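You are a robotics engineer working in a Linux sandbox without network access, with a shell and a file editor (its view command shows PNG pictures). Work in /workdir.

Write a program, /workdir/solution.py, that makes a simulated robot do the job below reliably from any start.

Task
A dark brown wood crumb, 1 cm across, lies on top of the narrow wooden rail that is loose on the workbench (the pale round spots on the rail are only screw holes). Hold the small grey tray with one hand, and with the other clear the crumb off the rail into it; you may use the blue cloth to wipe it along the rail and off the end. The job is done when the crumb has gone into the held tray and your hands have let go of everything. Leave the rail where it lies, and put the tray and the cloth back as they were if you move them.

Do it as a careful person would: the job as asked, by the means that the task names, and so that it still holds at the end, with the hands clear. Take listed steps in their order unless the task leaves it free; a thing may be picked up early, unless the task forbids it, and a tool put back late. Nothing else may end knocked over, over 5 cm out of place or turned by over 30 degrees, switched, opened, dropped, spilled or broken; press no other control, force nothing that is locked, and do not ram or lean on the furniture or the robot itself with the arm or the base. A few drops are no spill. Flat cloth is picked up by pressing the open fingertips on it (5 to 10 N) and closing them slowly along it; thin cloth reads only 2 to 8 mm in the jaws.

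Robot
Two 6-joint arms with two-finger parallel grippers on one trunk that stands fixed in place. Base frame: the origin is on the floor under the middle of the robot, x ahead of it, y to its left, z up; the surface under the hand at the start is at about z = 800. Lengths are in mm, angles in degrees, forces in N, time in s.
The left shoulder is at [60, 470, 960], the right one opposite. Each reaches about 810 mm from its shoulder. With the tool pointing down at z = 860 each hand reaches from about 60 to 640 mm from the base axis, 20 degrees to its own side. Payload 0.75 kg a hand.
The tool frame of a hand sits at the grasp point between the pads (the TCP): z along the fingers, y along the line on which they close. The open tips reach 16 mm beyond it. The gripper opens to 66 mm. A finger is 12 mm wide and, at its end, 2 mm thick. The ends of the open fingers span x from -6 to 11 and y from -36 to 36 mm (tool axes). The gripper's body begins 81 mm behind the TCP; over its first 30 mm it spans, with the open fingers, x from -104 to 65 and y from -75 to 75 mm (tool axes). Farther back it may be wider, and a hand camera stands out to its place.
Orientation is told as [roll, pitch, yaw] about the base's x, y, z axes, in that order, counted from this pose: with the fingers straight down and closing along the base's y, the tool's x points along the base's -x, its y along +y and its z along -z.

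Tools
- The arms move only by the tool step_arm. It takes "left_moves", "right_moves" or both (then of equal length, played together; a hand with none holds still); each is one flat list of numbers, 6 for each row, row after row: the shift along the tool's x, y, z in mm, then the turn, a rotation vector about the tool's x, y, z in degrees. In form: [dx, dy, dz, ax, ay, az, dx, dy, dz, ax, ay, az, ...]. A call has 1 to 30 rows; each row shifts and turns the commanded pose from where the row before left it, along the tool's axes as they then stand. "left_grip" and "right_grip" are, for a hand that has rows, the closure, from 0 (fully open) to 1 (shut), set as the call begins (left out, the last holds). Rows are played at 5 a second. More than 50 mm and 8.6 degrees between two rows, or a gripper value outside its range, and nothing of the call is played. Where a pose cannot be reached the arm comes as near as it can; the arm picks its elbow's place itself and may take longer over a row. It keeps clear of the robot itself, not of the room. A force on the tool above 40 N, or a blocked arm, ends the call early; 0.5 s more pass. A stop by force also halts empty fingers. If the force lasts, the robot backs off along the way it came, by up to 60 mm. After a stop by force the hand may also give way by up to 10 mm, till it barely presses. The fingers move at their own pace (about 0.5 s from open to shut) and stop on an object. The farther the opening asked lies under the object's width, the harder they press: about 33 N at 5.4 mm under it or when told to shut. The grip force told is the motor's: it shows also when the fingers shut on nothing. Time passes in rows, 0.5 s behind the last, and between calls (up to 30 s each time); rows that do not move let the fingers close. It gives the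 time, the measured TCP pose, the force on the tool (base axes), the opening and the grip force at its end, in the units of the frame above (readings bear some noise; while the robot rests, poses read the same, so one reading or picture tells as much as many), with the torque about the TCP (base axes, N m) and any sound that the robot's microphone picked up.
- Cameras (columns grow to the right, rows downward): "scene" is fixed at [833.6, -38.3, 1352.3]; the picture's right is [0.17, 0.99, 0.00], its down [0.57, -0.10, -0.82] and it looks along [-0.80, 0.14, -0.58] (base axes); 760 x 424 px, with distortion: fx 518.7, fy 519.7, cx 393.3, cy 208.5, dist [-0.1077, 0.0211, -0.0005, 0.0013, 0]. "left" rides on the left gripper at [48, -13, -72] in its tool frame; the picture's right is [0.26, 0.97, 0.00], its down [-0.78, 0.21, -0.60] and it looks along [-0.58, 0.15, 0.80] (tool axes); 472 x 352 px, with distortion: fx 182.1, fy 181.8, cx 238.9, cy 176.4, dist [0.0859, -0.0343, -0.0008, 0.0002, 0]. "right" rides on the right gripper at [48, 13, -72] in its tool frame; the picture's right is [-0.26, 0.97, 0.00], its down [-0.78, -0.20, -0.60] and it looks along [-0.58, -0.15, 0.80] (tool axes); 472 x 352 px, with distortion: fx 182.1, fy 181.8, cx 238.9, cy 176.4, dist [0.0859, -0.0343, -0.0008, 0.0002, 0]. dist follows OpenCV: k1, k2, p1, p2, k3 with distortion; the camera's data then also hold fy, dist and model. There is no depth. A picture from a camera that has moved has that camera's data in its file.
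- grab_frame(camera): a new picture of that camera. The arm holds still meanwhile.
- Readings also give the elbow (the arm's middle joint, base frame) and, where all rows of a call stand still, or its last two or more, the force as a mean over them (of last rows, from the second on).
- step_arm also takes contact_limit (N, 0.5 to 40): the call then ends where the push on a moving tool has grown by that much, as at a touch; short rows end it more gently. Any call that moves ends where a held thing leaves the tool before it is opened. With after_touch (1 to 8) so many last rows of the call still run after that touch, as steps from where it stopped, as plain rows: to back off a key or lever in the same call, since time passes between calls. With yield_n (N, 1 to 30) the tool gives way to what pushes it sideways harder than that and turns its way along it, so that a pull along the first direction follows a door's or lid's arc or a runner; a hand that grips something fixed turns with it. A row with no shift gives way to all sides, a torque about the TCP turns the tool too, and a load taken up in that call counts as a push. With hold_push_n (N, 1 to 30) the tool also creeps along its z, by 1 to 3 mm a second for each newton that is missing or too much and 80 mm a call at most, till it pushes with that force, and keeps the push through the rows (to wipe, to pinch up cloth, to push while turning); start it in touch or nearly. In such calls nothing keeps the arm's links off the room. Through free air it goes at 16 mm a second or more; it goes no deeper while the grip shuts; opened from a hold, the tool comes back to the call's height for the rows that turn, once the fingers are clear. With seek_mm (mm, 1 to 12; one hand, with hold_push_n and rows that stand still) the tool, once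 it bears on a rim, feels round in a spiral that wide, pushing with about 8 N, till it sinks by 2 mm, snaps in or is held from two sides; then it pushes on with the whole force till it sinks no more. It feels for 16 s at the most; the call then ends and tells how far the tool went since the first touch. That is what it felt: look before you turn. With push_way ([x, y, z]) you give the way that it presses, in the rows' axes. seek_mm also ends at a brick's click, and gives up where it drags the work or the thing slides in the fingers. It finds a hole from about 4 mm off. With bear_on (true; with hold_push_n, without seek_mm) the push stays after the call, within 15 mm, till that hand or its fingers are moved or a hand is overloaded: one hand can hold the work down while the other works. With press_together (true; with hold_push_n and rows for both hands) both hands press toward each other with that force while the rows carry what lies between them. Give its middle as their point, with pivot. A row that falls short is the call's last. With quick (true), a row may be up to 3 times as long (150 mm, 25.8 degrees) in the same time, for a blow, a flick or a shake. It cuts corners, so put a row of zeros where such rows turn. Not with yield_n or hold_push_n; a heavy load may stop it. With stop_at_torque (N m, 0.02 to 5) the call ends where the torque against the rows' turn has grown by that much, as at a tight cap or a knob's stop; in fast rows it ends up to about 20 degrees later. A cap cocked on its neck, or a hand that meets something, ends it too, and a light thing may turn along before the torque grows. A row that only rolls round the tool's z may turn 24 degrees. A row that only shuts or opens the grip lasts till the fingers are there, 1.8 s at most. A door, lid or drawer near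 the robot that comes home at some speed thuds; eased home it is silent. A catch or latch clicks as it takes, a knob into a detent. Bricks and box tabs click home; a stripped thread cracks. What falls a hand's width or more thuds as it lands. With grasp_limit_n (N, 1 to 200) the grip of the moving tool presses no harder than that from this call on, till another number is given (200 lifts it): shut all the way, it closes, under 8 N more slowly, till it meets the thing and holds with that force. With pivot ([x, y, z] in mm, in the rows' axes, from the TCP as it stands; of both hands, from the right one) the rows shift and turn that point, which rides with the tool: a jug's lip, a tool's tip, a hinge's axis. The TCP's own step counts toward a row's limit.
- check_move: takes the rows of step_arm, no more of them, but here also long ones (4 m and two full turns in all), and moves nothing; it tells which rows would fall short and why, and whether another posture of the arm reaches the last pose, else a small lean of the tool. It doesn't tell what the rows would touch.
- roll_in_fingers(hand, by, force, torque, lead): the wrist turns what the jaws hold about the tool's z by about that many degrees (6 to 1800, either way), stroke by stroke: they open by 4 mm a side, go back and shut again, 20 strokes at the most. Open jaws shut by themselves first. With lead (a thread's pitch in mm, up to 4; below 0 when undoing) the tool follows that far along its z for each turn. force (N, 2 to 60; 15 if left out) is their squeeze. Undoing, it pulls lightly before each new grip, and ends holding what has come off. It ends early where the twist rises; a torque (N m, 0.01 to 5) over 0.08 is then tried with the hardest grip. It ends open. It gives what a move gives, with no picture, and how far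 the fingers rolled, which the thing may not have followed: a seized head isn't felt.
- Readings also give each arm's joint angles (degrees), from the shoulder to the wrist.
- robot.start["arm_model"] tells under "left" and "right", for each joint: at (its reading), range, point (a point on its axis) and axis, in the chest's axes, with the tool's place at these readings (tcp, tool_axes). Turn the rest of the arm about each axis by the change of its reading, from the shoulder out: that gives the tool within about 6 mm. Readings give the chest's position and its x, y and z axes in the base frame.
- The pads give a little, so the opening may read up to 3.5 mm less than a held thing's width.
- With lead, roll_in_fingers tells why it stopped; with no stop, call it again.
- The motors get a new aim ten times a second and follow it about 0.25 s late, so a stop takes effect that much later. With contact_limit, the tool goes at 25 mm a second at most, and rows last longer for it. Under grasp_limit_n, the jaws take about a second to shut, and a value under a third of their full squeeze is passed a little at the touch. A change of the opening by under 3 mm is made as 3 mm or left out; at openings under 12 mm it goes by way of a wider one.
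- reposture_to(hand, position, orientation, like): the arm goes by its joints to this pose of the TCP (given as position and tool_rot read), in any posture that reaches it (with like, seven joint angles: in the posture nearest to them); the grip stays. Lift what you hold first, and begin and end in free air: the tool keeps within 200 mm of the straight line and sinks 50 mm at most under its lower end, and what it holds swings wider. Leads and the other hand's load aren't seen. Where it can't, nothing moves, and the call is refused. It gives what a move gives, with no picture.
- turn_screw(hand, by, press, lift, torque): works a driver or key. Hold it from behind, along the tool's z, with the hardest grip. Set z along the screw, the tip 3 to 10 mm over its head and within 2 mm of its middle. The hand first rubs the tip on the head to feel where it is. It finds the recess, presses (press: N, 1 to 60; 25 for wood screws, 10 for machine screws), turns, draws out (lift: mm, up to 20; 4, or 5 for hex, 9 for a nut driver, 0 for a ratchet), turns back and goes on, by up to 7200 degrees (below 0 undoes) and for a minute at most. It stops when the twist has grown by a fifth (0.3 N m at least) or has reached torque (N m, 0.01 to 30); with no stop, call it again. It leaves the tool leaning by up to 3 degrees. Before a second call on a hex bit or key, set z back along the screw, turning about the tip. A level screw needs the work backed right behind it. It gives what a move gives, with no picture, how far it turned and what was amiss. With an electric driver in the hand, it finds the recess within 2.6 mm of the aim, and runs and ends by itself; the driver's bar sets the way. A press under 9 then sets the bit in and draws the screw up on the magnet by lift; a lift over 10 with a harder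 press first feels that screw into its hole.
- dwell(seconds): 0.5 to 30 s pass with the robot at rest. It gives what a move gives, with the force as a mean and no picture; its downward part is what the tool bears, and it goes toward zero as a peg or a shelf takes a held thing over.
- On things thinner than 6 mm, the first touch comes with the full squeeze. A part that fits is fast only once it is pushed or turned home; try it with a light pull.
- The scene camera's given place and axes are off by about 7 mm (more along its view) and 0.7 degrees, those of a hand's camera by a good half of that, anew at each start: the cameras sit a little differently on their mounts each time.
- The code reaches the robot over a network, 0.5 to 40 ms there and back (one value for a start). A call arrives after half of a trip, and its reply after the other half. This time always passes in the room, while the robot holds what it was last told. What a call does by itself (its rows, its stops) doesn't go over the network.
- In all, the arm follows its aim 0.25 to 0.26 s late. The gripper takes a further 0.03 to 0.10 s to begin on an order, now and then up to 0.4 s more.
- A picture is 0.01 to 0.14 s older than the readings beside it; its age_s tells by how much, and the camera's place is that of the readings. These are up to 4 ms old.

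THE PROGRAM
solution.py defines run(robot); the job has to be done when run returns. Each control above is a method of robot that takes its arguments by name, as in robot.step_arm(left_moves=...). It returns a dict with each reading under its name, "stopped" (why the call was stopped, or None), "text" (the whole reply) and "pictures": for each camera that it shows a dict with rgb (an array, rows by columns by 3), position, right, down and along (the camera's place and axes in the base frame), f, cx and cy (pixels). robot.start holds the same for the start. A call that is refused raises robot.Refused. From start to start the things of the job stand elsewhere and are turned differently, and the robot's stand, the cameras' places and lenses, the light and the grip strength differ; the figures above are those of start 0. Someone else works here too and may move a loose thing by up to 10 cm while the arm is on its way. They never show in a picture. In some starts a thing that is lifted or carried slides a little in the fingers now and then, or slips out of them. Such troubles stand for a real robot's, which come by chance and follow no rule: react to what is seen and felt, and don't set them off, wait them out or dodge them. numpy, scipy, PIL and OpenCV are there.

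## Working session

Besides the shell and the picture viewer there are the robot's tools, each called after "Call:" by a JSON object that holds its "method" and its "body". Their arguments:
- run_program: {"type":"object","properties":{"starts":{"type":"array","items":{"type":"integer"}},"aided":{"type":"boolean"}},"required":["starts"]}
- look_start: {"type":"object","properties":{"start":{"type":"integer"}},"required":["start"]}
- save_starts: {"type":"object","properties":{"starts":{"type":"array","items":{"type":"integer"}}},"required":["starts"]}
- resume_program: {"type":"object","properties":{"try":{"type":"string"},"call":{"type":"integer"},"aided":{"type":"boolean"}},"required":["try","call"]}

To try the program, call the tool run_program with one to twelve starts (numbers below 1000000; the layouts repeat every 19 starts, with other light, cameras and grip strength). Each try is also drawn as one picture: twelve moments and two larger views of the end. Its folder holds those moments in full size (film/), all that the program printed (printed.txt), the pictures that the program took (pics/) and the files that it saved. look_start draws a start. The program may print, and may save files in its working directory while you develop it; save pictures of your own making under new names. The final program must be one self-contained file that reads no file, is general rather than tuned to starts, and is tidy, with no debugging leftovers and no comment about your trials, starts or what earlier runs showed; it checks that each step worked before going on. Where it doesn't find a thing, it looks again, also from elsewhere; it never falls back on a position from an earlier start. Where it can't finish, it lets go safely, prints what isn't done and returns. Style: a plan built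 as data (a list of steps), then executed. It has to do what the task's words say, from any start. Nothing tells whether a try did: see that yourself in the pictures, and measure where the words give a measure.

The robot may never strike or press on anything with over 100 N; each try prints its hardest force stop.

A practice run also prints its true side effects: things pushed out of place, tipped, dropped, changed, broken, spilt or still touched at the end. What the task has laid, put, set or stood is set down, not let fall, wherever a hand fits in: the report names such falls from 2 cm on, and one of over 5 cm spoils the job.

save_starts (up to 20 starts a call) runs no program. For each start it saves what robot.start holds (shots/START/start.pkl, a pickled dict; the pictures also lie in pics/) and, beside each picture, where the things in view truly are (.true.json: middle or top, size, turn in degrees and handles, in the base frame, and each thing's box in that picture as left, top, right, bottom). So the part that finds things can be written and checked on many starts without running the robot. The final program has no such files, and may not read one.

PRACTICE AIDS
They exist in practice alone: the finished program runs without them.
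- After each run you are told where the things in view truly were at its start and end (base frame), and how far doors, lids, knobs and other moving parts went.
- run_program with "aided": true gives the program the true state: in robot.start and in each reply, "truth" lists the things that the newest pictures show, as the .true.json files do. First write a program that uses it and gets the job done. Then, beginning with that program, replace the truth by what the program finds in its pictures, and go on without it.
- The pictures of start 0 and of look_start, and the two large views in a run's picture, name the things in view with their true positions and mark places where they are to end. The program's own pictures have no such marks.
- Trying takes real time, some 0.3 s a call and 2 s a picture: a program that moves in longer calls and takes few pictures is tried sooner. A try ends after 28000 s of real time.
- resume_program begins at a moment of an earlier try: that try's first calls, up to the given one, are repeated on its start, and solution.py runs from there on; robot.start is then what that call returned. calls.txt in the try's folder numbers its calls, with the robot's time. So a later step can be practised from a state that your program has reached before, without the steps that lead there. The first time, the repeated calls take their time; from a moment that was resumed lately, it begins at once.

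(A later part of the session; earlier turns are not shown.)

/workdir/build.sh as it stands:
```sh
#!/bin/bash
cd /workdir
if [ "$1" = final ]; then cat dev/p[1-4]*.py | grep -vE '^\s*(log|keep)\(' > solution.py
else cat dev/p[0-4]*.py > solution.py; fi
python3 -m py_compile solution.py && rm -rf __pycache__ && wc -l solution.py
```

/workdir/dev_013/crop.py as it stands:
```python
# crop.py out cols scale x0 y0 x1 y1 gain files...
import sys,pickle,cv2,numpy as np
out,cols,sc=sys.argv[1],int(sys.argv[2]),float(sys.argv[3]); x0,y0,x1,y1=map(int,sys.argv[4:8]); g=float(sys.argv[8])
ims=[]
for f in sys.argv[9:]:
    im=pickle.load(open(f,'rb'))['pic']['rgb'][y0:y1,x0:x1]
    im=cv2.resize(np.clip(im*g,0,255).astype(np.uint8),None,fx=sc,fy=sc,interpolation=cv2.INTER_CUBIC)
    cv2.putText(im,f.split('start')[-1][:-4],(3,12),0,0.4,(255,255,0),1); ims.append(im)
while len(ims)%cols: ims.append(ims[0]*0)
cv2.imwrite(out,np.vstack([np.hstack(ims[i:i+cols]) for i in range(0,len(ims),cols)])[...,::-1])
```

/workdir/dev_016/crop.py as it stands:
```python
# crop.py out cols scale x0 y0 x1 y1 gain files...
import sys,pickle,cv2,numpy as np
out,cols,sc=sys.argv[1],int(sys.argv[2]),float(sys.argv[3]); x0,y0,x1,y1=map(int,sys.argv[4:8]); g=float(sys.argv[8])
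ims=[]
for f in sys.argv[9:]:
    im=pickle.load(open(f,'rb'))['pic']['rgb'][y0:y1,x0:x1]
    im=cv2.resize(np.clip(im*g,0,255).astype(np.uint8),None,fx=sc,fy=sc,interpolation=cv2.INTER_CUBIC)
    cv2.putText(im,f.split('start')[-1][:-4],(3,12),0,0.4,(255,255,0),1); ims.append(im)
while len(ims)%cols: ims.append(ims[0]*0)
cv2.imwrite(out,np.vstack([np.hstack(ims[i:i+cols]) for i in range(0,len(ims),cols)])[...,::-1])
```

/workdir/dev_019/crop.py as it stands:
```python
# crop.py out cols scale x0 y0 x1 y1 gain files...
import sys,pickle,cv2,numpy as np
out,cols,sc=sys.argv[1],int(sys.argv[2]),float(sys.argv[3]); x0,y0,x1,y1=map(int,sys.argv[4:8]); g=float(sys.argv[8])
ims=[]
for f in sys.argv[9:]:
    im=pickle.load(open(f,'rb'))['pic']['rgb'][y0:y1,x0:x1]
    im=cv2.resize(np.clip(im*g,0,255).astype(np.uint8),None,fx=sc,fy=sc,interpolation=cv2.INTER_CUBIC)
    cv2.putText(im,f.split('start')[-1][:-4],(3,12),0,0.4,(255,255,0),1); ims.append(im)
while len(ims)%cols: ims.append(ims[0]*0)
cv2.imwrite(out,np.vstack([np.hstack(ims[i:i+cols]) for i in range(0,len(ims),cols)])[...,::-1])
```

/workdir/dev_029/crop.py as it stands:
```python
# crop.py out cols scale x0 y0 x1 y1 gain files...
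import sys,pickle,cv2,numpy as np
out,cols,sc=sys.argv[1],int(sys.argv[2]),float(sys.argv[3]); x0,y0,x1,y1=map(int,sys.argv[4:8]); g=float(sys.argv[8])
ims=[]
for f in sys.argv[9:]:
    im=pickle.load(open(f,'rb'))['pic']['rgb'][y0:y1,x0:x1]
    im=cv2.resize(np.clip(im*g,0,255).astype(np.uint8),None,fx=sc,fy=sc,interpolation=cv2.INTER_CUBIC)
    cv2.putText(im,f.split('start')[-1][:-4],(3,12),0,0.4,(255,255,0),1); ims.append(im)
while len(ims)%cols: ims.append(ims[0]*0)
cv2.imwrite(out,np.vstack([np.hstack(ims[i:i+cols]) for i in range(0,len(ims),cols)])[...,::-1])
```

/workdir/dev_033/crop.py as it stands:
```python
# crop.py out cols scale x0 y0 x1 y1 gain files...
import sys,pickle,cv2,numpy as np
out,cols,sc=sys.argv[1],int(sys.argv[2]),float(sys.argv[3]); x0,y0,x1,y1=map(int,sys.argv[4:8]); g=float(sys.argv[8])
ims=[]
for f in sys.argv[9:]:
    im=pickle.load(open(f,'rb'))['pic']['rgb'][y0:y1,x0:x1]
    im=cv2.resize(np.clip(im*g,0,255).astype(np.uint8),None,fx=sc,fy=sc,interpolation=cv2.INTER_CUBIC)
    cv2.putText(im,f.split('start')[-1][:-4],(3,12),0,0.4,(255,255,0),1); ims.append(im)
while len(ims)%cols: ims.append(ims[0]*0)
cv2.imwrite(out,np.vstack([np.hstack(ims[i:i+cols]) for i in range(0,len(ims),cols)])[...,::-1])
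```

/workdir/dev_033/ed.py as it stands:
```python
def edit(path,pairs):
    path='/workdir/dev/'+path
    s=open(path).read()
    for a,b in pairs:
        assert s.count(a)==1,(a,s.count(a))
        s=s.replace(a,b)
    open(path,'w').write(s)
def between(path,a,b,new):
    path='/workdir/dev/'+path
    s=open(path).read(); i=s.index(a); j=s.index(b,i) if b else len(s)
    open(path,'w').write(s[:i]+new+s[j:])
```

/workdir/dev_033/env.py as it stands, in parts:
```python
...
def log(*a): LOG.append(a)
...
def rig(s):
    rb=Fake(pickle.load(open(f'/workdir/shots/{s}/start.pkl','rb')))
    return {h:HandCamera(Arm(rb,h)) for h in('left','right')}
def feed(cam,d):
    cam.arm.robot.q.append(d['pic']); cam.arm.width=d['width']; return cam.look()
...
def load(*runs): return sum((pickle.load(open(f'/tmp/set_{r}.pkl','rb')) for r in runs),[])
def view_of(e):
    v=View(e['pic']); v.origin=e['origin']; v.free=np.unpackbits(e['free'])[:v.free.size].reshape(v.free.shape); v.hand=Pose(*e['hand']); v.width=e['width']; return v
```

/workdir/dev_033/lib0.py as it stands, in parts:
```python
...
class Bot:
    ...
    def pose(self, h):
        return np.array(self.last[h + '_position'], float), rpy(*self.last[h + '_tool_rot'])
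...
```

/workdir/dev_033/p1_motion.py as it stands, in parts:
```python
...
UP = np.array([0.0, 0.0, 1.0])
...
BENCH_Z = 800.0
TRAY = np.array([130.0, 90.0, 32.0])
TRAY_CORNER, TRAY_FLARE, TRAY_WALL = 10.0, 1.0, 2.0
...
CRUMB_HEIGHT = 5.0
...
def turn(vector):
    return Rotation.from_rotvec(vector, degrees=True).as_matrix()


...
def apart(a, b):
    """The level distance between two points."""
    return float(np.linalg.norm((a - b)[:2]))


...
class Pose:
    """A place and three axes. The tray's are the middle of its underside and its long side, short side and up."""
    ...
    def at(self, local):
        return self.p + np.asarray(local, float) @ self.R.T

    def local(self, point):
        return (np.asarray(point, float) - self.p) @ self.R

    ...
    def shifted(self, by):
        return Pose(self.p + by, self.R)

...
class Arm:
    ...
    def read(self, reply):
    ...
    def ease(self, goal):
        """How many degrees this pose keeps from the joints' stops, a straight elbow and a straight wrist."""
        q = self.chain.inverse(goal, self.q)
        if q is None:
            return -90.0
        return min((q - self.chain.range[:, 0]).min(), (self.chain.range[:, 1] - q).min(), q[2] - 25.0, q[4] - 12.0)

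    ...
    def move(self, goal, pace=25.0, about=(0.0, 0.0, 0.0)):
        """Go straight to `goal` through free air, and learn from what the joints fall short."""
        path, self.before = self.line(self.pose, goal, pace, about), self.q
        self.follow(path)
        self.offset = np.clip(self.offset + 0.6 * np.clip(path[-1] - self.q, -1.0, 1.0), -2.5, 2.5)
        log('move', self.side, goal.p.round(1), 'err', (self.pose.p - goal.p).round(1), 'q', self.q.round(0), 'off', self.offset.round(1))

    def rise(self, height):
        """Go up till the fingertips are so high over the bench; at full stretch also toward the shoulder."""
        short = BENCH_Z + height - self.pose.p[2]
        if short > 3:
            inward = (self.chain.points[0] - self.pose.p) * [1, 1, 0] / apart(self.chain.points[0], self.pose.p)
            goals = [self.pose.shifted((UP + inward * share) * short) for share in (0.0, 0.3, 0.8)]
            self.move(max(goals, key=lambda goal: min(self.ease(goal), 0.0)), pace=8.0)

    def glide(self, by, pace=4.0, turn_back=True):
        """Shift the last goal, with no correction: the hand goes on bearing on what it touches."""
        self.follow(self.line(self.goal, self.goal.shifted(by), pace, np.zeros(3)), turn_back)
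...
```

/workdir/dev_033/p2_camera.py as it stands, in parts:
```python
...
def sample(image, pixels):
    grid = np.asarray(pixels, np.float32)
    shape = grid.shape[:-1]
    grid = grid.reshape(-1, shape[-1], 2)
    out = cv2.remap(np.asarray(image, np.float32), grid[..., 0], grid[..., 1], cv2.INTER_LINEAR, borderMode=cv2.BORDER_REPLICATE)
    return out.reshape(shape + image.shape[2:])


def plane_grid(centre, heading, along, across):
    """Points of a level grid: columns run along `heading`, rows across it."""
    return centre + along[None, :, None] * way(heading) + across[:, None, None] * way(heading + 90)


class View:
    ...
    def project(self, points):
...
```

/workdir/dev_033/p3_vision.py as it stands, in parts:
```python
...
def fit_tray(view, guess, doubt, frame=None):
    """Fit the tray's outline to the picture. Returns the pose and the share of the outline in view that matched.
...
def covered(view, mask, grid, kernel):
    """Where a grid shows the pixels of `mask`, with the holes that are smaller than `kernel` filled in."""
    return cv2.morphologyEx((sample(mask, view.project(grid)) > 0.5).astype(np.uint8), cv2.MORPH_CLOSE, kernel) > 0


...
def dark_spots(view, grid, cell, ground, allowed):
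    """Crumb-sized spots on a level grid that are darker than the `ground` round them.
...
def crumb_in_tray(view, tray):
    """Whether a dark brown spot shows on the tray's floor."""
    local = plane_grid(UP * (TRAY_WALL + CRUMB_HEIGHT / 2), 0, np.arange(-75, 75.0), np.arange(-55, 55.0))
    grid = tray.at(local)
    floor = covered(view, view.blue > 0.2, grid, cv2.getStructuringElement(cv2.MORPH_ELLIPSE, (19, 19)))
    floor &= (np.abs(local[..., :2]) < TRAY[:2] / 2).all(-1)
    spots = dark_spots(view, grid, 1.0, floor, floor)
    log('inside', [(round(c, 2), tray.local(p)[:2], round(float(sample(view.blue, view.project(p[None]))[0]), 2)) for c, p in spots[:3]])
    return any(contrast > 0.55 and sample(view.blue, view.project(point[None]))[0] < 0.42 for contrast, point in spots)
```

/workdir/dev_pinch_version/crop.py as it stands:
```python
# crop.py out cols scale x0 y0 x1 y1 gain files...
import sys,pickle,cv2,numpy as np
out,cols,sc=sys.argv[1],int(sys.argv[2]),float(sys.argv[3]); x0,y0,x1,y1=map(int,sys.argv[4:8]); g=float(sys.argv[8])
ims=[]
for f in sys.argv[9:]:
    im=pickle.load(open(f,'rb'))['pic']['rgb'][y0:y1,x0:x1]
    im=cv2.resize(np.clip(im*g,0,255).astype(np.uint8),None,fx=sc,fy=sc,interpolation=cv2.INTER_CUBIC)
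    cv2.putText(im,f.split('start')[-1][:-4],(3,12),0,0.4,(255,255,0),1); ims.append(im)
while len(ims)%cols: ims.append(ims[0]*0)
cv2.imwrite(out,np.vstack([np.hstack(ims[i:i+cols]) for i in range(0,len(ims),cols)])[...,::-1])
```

```bash
cd /workdir; grep -nE "STEP|SETBACK|inside|LOOK" runs/034_start142/log.txt | sed -n 14,40p | cut -c1-200; python3 dev/crop.py /tmp/a.png 2 1.6 0 0 472 352 1.2 runs/034_start142/v035_left.pkl runs/034_start142/v047_left.pkl runs/034_start142/v034_right.pkl runs/034_start142/v026_left.pkl
```

```text
76:STEP take hold of the tray
79:LOOK 12 left  tray [364, 63, 816] -53 0
84:LOOK 13 left  tray [364, 63, 816] -53 0
88:LOOK 14 left  tray [364, 63, 816] -53 0
92:LOOK 15 left  tray [363, 69, 834] -51 0
95:STEP bring the tray to the rail
100:LOOK 16 left  tray [461, 66, 841] -1 0
103:STEP find the crumb
105:LOOK 17 right  tray [461, 65, 841] -1 0
109:LOOK 18 left  tray [461, 65, 841] -1 0
113:inside [(0.87, ([ 20.7, -22.1]), 0.43), (0.4, ([59.2, 39.8]), 0.61), (0.27, ([61. ,  6.9]), 0.63)]
114:inside [(0.28, ([59.6, 22.8]), 0.62), (0.15, ([ 59. , -14.5]), 0.6), (0.12, ([-61.6,  24.1]), 0.64)]
116:LOOK 19 right  tray [461, 65, 841] -1 0
121:LOOK 20 right  tray [461, 65, 841] -1 0
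125:LOOK 21 left  tray [461, 65, 841] -1 0
129:inside [(0.87, ([ 21.3, -21.9]), 0.42), (0.36, ([58.9, 40.1]), 0.55), (0.25, ([61.,  7.]), 0.62)]
130:STEP put the tray back
136:LOOK 22 left  tray [364, 64, 833] -53 1
150:LOOK 23 left  tray [367, 61, 816] -53 0
152:STEP see that the crumb is still in the tray
156:LOOK 24 left  tray [367, 61, 816] -53 0
158:inside [(0.26, ([57.8, 41.2]), 0.56), (0.25, ([-60.1, -37.5]), 0.47), (0.25, ([ 58.9, -35.3]), 0.55)]
160:LOOK 25 left  tray [367, 61, 816] -53 0
162:inside [(0.41, ([ 59.9, -34.6]), 0.55), (0.3, ([-60.2, -36.1]), 0.5), (0.2, ([59.6, 39.1]), 0.52)]
164:LOOK 26 left  tray [367, 61, 816] -53 0
166:inside [(0.32, ([-59.3, -39.1]), 0.49), (0.3, ([-59.3,  39.2]), 0.46), (0.28, ([55.6, 39.6]), 0.59)]
167:SETBACK the crumb does not show in the tray
```

View /tmp/a.png

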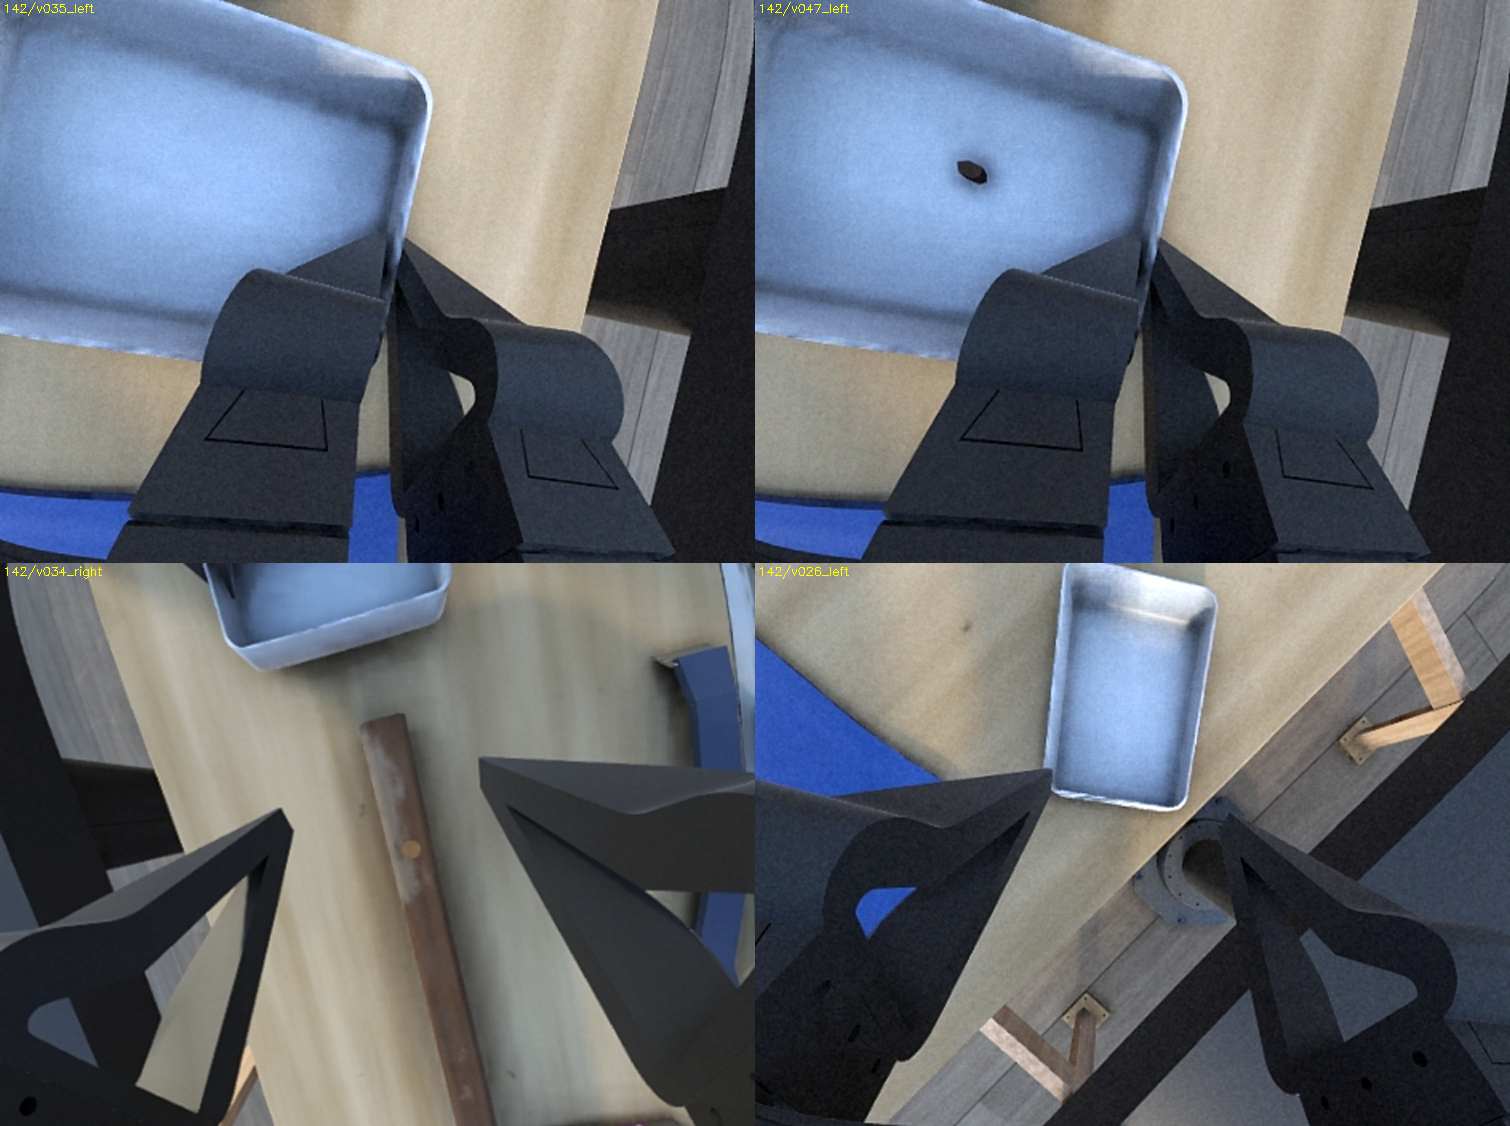

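```bash
cd /workdir; cat dev/railset.py; cat dev/mkset.py | head -40; ls shots | tr '\n' ' '; ls /tmp/set_* 2>/dev/null
```

```text
# builds /tmp/railset.pkl: views with 'spots' lines, their rail and the true crumb
exec(open('/workdir/dev/env.py').read())
import re
out=[]
for f in sorted(glob.glob('/workdir/runs/0*_start*/log.txt')):
    d=os.path.dirname(f); n=int(d.split('/')[-1][:3]); s=int(d.split('start')[-1])
    if n<15 or n in (20,21,24,27) or not os.path.exists(f'/workdir/shots/{s}'): continue
    cam=rig(s)['right']; last=None; end=None; chip=None; rail=None; fed=0
    for l in open(f):
        if l.startswith('LOOK'):
            last=int(l.split()[1]) if l.split()[2]=='right' else last; c=re.search(r'chip \[(.*?)\]',l)
            if c: chip=np.array(eval('['+c.group(1)+']'))
            if l.split()[2]=='right' and fed<3:
                feed(cam,pickle.load(open(f'{d}/v{last:03d}_right.pkl','rb'))); fed+=1
        m=re.match(r'rail \(\(\[(.*?)\]\), \(([\d.]+)\), (\w+)',l)
        if m:
            r=Rail(np.array([float(x) for x in m.group(1).split(',')]),float(m.group(2)),True)
            if m.group(3)=='False' and rail: r=Rail(r.at(r.local(rail.end)[0]),r.heading,True)
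            if rail is None or apart(r.end,rail.end)<60: rail=r
            if end is None and m.group(3)=='True': end=20 if r.end[1]>-5 else -30
        if (l.startswith('spots [') or l.startswith('spots on rail')) and end is not None and chip is not None:
            v=feed(cam,pickle.load(open(f'{d}/v{last:03d}_right.pkl','rb')))
            e=pickle.load(open(f'{d}/v{last:03d}_right.pkl','rb'))
            out.append(dict(pic=e['pic'],origin=v.origin,free=np.packbits(v.free),hand=(v.hand.p,v.hand.R),width=v.width,rail=(rail.end,rail.heading),back=(end-chip[1]) if chip[2]>830 else None,name=f'{d[14:]}/{last}'))
pickle.dump(out,open('/tmp/railset.pkl','wb')); print(len(out))
# cache of calibrated views with truth: /tmp/set_RUN.pkl
exec(open('/workdir/dev/env.py').read())
from multiprocessing import Pool
def one(d0):
    s=int(d0.split('start')[1]); out=[]
    if not os.path.exists(f'/workdir/shots/{s}/start.pkl'): return out
    cams=rig(s)
    for f in sorted(glob.glob(d0+'/v*.pkl'))[:42]:
        d=pickle.load(open(f,'rb')); v=feed(cams[d['side']],d)
        out.append(dict(f=f[14:-4],side=d['side'],pic=d['pic'],origin=v.origin,free=np.packbits(v.free),hand=(v.hand.p,v.hand.R),width=v.width,T={t['name']:t for t in d['truth'] or []}))
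    return out
for run in sys.argv[1:]:
    with Pool(8) as p: pickle.dump(sum(p.map(one,sorted(glob.glob(f'/workdir/runs/{run}_start*'))),[]),open(f'/tmp/set_{run}.pkl','wb'))
0 1 10 11 117 12 13 14 15 16 17 18 19 2 3 4 5 6 7 8 9 /tmp/set_013.pkl
/tmp/set_014.pkl
/tmp/set_015.pkl
/tmp/set_016.pkl
```

```bash
cd /workdir; cat > /tmp/m.py <<'E'
exec(open('/workdir/dev/env.py').read())
for s in (0,1,2,3,117):
    c=rig(s)['left']; print(s,c.mount_p,c.mount_R[2]*100,c.shift)
E
python3 /tmp/m.py; ls runs/034_start142/pics | head; nproc
```

```text
0 [ 48.8 -13.1 -88.2] [-57.7  15.4  80.2] [ 2.2 -1.3 -2.5]
1 [ 48.4 -12.6 -88.4] [-57.6  15.3  80.3] [-2.3 -0.4 -3.5]
2 [ 48.9 -12.7 -88. ] [-57.7  15.4  80.2] [ 0.4  2.5 -1.9]
3 [ 47.9 -12.9 -88.3] [-57.6  15.4  80.3] [-3.3 -1.   2. ]
117 [ 48.3 -12.3 -87.9] [-57.5  15.3  80.3] [-1.9  4.3 -0.8]
000_left.json
000_left.png
000_right.json
000_right.png
000_scene.json
000_scene.png
004_right.json
004_right.png
006_right.json
006_right.png
2
```

```bash
cd /workdir; cat > dev/inset.py <<'E'
# builds /tmp/inset.pkl: views in which the tray's floor is examined, with the fitted tray and whether the crumb is truly in it
exec(open('/workdir/dev/env.py').read())
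import re
from multiprocessing import Pool
def one(d):
    cams=rig(0); out=[]
    for c in cams.values(): c.open_views=[]
    lines=open(d+'/log.txt').read().split('\n'); want=set(); last={}
    k=0
    for i,l in enumerate(lines):
        if l.startswith('LOOK'): last[l.split()[2]]=int(l.split()[1]); lastany=int(l.split()[1]); k=0
        if l.startswith('inside'):
            want.add(lastany if k==0 else last['right']); k+=1
    chip=None; held=0
    for f in sorted(glob.glob(d+'/v*.pkl')):
        n=int(os.path.basename(f)[1:4]); e=pickle.load(open(f,'rb')); cam=cams[e['side']]
        T={t['name']:t for t in e['truth'] or []}
        isheld=e['side']=='left' and e['width']<5
        held+=isheld
        if (e['width']>60 and len(cam.open_views)<4) or n in want or (isheld and held in (1,4)):
            v=feed(cam,e)
            if (n in want or isheld) and 'screw tray' in T:
                t=T['screw tray']; g=Pose(np.array(t['centre'])-UP*16,turn(UP*t['yaw']))
                p,share=fit_tray(v,g,(16,16,12,5,5,7)); p,share=fit_tray(v,p,(6,6,6,3,3,3))
                c=T.get('bung chip'); inside=False
                if c:
                    loc=g.local(c['centre']); inside=bool((np.abs(loc[:2])<TRAY[:2]/2).all() and -4<loc[2]<20)
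                out.append(dict(pic=e['pic'],origin=v.origin,free=np.packbits(v.free),hand=(v.hand.p,v.hand.R),width=v.width,tray=(p.p,p.R),share=share,inside=inside,side=e['side'],name=f[14:-4]))
    return out
ds=[d for r in sys.argv[1:] for d in sorted(glob.glob(f'/workdir/runs/{r}_start*')) if os.path.exists(d+'/log.txt')]
with Pool(2) as p: out=sum(p.map(one,ds),[])
pickle.dump(out,open('/tmp/inset.pkl','wb')); print(len(out),sum(e['inside'] for e in out))
E
time python3 dev/inset.py 022 023 025 026 028 029 030 031 033 034
```

```text
309 128
real	0m59.791s
user	1m42.901s
sys	0m3.855s
```

```bash
cd /workdir; cat > dev/intest.py <<'E'
exec(open('/workdir/dev/env.py').read())
S=pickle.load(open('/tmp/inset.pkl','rb'))
rows=[]
for e in S:
    if e['share']<0.5: continue
    view=view_of(e); tray=Pose(*e['tray'])
    local = plane_grid(UP * (TRAY_WALL + CRUMB_HEIGHT / 2), 0, np.arange(-75, 75.0), np.arange(-55, 55.0))
    grid = tray.at(local)
    floor = covered(view, view.blue > 0.2, grid, cv2.getStructuringElement(cv2.MORPH_ELLIPSE, (19, 19)))
    floor &= (np.abs(local[..., :2]) < TRAY[:2] / 2).all(-1)
    spots = dark_spots(view, grid, 1.0, floor, floor)
    room=ndimage.distance_transform_edt(view.free)
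    r=[]
    for c,p in spots:
        if c<0.42: continue
        px=view.project(p[None]); u,w=np.round(px[0]).astype(int)
        dark=ndimage.label(view.light<view.light[w,u]+0.3)[0]
        mm=np.linalg.norm(p-view.origin)/view.K[0,0]
        r.append((round(c,2),round(float(sample(view.blue,px)[0]),2),round(float(room[w,u])),int((dark==dark[w,u]).sum()*mm*mm),tray.local(p)[:2].round()))
    rows.append((e['inside'],e['name'],round(e['width']),r,crumb_in_tray(view,tray)))
print('NEG with spots'); [print(r[1:]) for r in rows if not r[0] and r[3]]
print('POS odd'); [print(r[1:]) for r in rows if r[0] and (len(r[3])!=1 or r[3][0][0]<0.7 or r[3][0][1]>0.33 or r[3][0][2]<10 or r[3][0][3]>120)]
print(len(rows),sum(r[0] for r in rows),'FP',sum(r[4] and not r[0] for r in rows),'FN',sum(r[0] and not r[4] for r in rows))
E
python3 dev/intest.py 2>&1 | sed 's/array//g' | cut -c1-200
```

```text
NEG with spots
('022_start17/v008_left', 2, [(0.44, 0.97, 5, 199, ([38., 33.]))], False)
('022_start34/v008_left', 2, [(0.5, 1.34, 3, 46686, ([-34., -18.]))], False)
('022_start34/v017_left', 2, [(0.44, 1.28, 3, 51282, ([-34., -18.]))], False)
('022_start36/v008_left', 2, [(0.46, 0.8, 5, 186, ([43., 31.]))], False)
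('023_start17/v021_left', 2, [(0.48, 1.07, 11, 432, ([34., 39.]))], False)
('023_start17/v032_right', 66, [(0.54, 0.62, 154, 497, ([-44.,  38.]))], False)
('023_start17/v046_left', 2, [(0.44, 0.99, 12, 395, ([34., 39.]))], False)
('023_start17/v048_right', 66, [(0.64, 0.48, 132, 108, ([ 32., -34.])), (0.63, 1.03, 147, 217, ([26., 40.]))], False)
('023_start17/v049_left', 2, [(0.42, 1.01, 12, 405, ([34., 39.]))], False)
('023_start17/v065_right', 66, [(0.48, 0.64, 147, 361, ([-44.,  38.]))], False)
('023_start17/v066_left', 2, [(0.42, 0.98, 13, 237, ([33., 40.]))], False)
('023_start17/v077_left', 2, [(0.46, 0.99, 12, 437, ([33., 40.]))], False)
('023_start17/v095_left', 2, [(0.43, 0.84, 13, 224, ([33., 40.]))], False)
('023_start17/v098_right', 66, [(0.49, 0.65, 148, 391, ([-43.,  37.]))], False)
('023_start17/v101_right', 66, [(0.65, 0.52, 128, 173, ([ 32., -35.])), (0.43, 1.04, 146, 298, ([29., 40.]))], False)
('023_start17/v102_left', 2, [(0.48, 1.51, 16, 194, ([35., 42.]))], False)
('023_start36/v008_left', 2, [(0.43, 0.84, 7, 381, ([42., 31.]))], False)
('023_start55/v016_right', 66, [(0.6, 0.6, 144, 322, ([-45.,  38.]))], False)
('023_start55/v017_left', 2, [(0.59, 0.97, 8, 26, ([39., 34.]))], False)
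('023_start55/v028_right', 66, [(0.49, 0.57, 144, 354, ([-45.,  38.]))], False)
('023_start55/v029_left', 2, [(0.62, 0.82, 7, 40, ([40., 33.]))], False)
('023_start55/v037_left', 2, [(0.66, 0.89, 6, 21, ([40., 33.]))], False)
('023_start55/v041_left', 2, [(0.65, 0.89, 6, 23, ([41., 33.]))], False)
('023_start55/v044_left', 2, [(0.69, 0.87, 7, 22, ([40., 33.]))], False)
('023_start55/v077_left', 2, [(0.48, 0.92, 7, 67, ([40., 32.]))], False)
('023_start55/v081_left', 2, [(0.48, 0.91, 8, 74, ([39., 32.]))], False)
('023_start55/v083_right', 66, [(0.61, 0.47, 122, 155, ([ 35., -33.]))], False)
('023_start55/v084_left', 2, [(0.58, 0.95, 6, 19, ([41., 32.]))], False)
('025_start9/v030_left', 2, [(0.84, 0.45, 4, 24393, ([-19.,  29.]))], False)
('026_start18/v016_left', 2, [(0.76, 0.45, 4, 22902, ([-39.,   9.]))], False)
('030_start112/v008_left', 2, [(0.47, 0.86, 9, 192, ([42., 28.]))], False)
('030_start131/v008_left', 2, [(0.47, 0.89, 6, 185, ([43., 33.]))], False)
('030_start148/v008_left', 2, [(0.46, 1.0, 3, 41199, ([-34., -19.]))], False)
('030_start150/v016_left', 2, [(0.51, 0.93, 5, 44, ([37., 34.])), (0.47, 0.72, 27, 25, ([23., 43.]))], False)
('033_start132/v018_left', 2, [(0.95, 0.45, 4, 24490, ([-41.,   5.]))], False)
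POS odd
('022_start34/v032_left', 2, [(1.64, -0.06, 84, 22, ([31., -2.])), (0.43, 1.24, 3, 47119, ([-33., -16.]))], True)
('022_start34/v035_left', 66, [(1.19, 0.18, 108, 37, ([30., -3.])), (0.43, 0.87, 20, 1429, ([-56.,  36.]))], True)
('023_start36/v018_left', 2, [(2.03, -0.01, 110, 17, ([-23.,   1.])), (0.45, 0.98, 4, 386, ([43., 32.]))], True)
('023_start53/v017_left', 2, [(1.38, 0.0, 23, 18, ([-12., -14.])), (0.6, 0.29, 147, 203, ([ 62., -24.]))], True)
('023_start53/v022_left', 66, [(1.06, 0.17, 67, 32, ([-13., -14.])), (0.47, 1.02, 17, 1021, ([-56.,  37.]))], True)
('025_start9/v061_left', 2, [(1.17, 0.12, 104, 74, ([-13., -27.])), (0.88, 0.44, 4, 24940, ([-15.,  30.]))], True)
('028_start10/v055_right', 66, [(0.98, 0.45, 98, 19, ([-45.,  17.]))], False)
('028_start10/v104_right', 66, [(0.81, 0.36, 96, 27, ([-44.,  15.]))], True)
('028_start10/v110_right', 66, [(1.08, 0.37, 133, 46, ([-43.,  12.]))], True)
('029_start95/v025_left', 2, [], False)
('029_start99/v026_left', 2, [], False)
('030_start108/v027_left', 2, [(1.38, 0.1, 113, 97, ([-6., 25.])), (0.48, 0.54, 199, 672, ([-58.,  25.]))], True)
('030_start110/v021_left', 66, [(1.16, 0.2, 109, 34, ([24., -3.])), (0.5, 1.14, 18, 430, ([-57.,  37.]))], True)
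('030_start112/v018_left', 2, [(2.14, 0.03, 121, 22, ([-26.,   1.])), (0.8, 1.13, 5, 14, ([44., 32.]))], True)
('030_start131/v018_left', 2, [(1.92, 0.06, 109, 20, ([-25.,   2.])), (0.63, 0.9, 5, 14, ([44., 33.]))], True)
('030_start148/v018_left', 2, [(1.95, 0.09, 85, 19, ([28., -3.])), (0.44, 0.87, 3, 41177, ([-33., -16.]))], True)
('030_start150/v025_left', 2, [(1.86, 0.05, 92, 18, ([-28.,  -0.])), (0.43, 0.83, 5, 215, ([34., 34.]))], True)
('030_start167/v024_left', 66, [(1.26, 0.17, 110, 47, ([25., -2.])), (0.44, 1.11, 17, 816, ([-56.,  36.]))], True)
('031_start119/v028_left', 2, [], False)
('033_start132/v035_left', 2, [(0.91, 0.46, 4, 22408, ([-46.,   4.]))], False)
('034_start139/v037_left', 2, [], False)
290 120 FP 0 FN 6
```

```bash
cd /workdir; cat > /tmp/e.py <<'E'
exec(open('/workdir/dev/ed.py').read())
edit('p3_vision.py',[('''    """Whether a dark brown spot shows on the tray's floor."""''','''    """Whether a dark brown spot shows on the tray's floor, well clear of the dark fingers."""'''),
('''    spots = dark_spots(view, grid, 1.0, floor, floor)
''','''    clear = sample(ndimage.distance_transform_edt(view.free), view.project(grid)) > 11
    spots = dark_spots(view, grid, 1.0, floor, floor & clear)
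''')])
edit('p1_motion.py',[('''        """Go up till the fingertips are so high over the bench; at full stretch also toward the shoulder."""
        short = BENCH_Z + height - self.pose.p[2]
        if short > 3:
            inward = (self.chain.points[0] - self.pose.p) * [1, 1, 0] / apart(self.chain.points[0], self.pose.p)
            goals = [self.pose.shifted((UP + inward * share) * short) for share in (0.0, 0.3, 0.8)]
            self.move(max(goals, key=lambda goal: min(self.ease(goal), 0.0)), pace=8.0)
''','''        """Go up till the fingertips are so high over the bench; at full stretch also toward the shoulder."""
        short = BENCH_Z + height - self.pose.p[2]
        inward = (self.chain.points[0] - self.pose.p) * [1, 1, 0] / apart(self.chain.points[0], self.pose.p)
        if short > 3:
            goals = [self.pose.shifted((UP + inward * share) * short) for share in (0.0, 0.3, 0.8)]
            self.move(max(goals, key=lambda goal: min(self.ease(goal), 0.0)), pace=8.0)
        if self.q[2] < 32.0:
            self.move(self.pose.shifted(inward * 30.0), pace=8.0)
''')])
E
python3 /tmp/e.py; sed -i 's/spots = dark_spots(view, grid, 1.0, floor, floor)/spots = dark_spots(view, grid, 1.0, floor, floor \& (sample(ndimage.distance_transform_edt(view.free), view.project(grid)) > 11))/' dev/intest.py; python3 dev/intest.py 2>&1 | sed 's/array//g' | cut -c1-200 | grep -vE "^\('02[23]"; grep -n "\.rise(" dev/p4_job.py
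```

```text
NEG with spots
('030_start112/v008_left', 2, [(0.46, 0.86, 11, 176, ([41., 28.]))], False)
('030_start150/v016_left', 2, [(0.47, 0.72, 27, 25, ([23., 43.]))], False)
POS odd
('028_start10/v055_right', 66, [(0.98, 0.45, 98, 19, ([-45.,  17.]))], False)
('028_start10/v104_right', 66, [(0.81, 0.36, 96, 27, ([-44.,  15.]))], True)
('028_start10/v110_right', 66, [(1.08, 0.37, 133, 46, ([-43.,  12.]))], True)
('029_start95/v025_left', 2, [], False)
('029_start99/v026_left', 2, [], False)
('030_start108/v027_left', 2, [(1.38, 0.1, 113, 97, ([-6., 25.])), (0.48, 0.54, 199, 672, ([-58.,  25.]))], True)
('030_start110/v021_left', 66, [(1.16, 0.2, 109, 34, ([24., -3.])), (0.5, 1.14, 18, 430, ([-57.,  37.]))], True)
('030_start131/v018_left', 2, [(1.92, 0.06, 109, 20, ([-25.,   2.])), (0.43, 0.89, 10, 414, ([41., 34.]))], True)
('030_start167/v024_left', 66, [(1.26, 0.17, 110, 47, ([25., -2.])), (0.44, 1.11, 17, 816, ([-56.,  36.]))], True)
('031_start119/v028_left', 2, [], False)
('033_start132/v035_left', 2, [], False)
('034_start139/v037_left', 2, [], False)
290 120 FP 0 FN 6
321:        self.right.rise(75.0)
330:            self.right.rise(75.0)
414:        self.left.rise(90.0)
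469:        self.right.rise(110.0)
531:        self.right.rise(75.0)
568:        self.right.rise(75.0)
589:        self.right.rise(CARRY_HEIGHT)
601:        self.right.rise(CARRY_HEIGHT)
622:        self.left.rise(70.0)
636:            arm.rise(170.0)
660:            arm.rise(170.0)
```

```bash
cd /workdir; ./build.sh final; python3 -m pyflakes solution.py; python3 - <<'E'
import ast
src=open('/workdir/solution.py').read(); t=ast.parse(src)
for f in ast.walk(t):
    if isinstance(f,ast.FunctionDef):
        st={n.id for n in ast.walk(f) if isinstance(n,ast.Name) and isinstance(n.ctx,ast.Store)}|{a.arg for a in f.args.args}
        ld={n.id for n in ast.walk(f) if isinstance(n,ast.Name) and isinstance(n.ctx,ast.Load)}
        if st-ld-{'_','self'}: print(f.name,st-ld)
import re
names=set(re.findall(r'def (\w+)',src))|set(re.findall(r'\b([A-Z_]{3,})\b',src))|set(re.findall(r'self\.(\w+)',src))|{'Counter','namedtuple','cycle','product','ndimage','least_squares'}
print([n for n in names if len(re.findall(r'\b'+n+r'\b',src))<2])
print(max(len(l) for l in src.split('\n')))
E
grep -nE "log\(|keep\(|truth|open\(|pickle" solution.py; ./build.sh
```

```text
1374 solution.py
crumb_near {'merit'}
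['__matmul__', 'TCP', 'BORDER_REPLICATE', 'MORPH_ELLIPSE', 'MORPH_OPEN', 'INTER_LINEAR']
149
274:        logs = np.log(cv2.GaussianBlur(self.rgb, (0, 0), 1.0) + 6.0)
614:    light = sample(np.log(view.rgb.mean(2) + 6.0), pixels)
1411 solution.py
python3.13: No module named pyflakes
```

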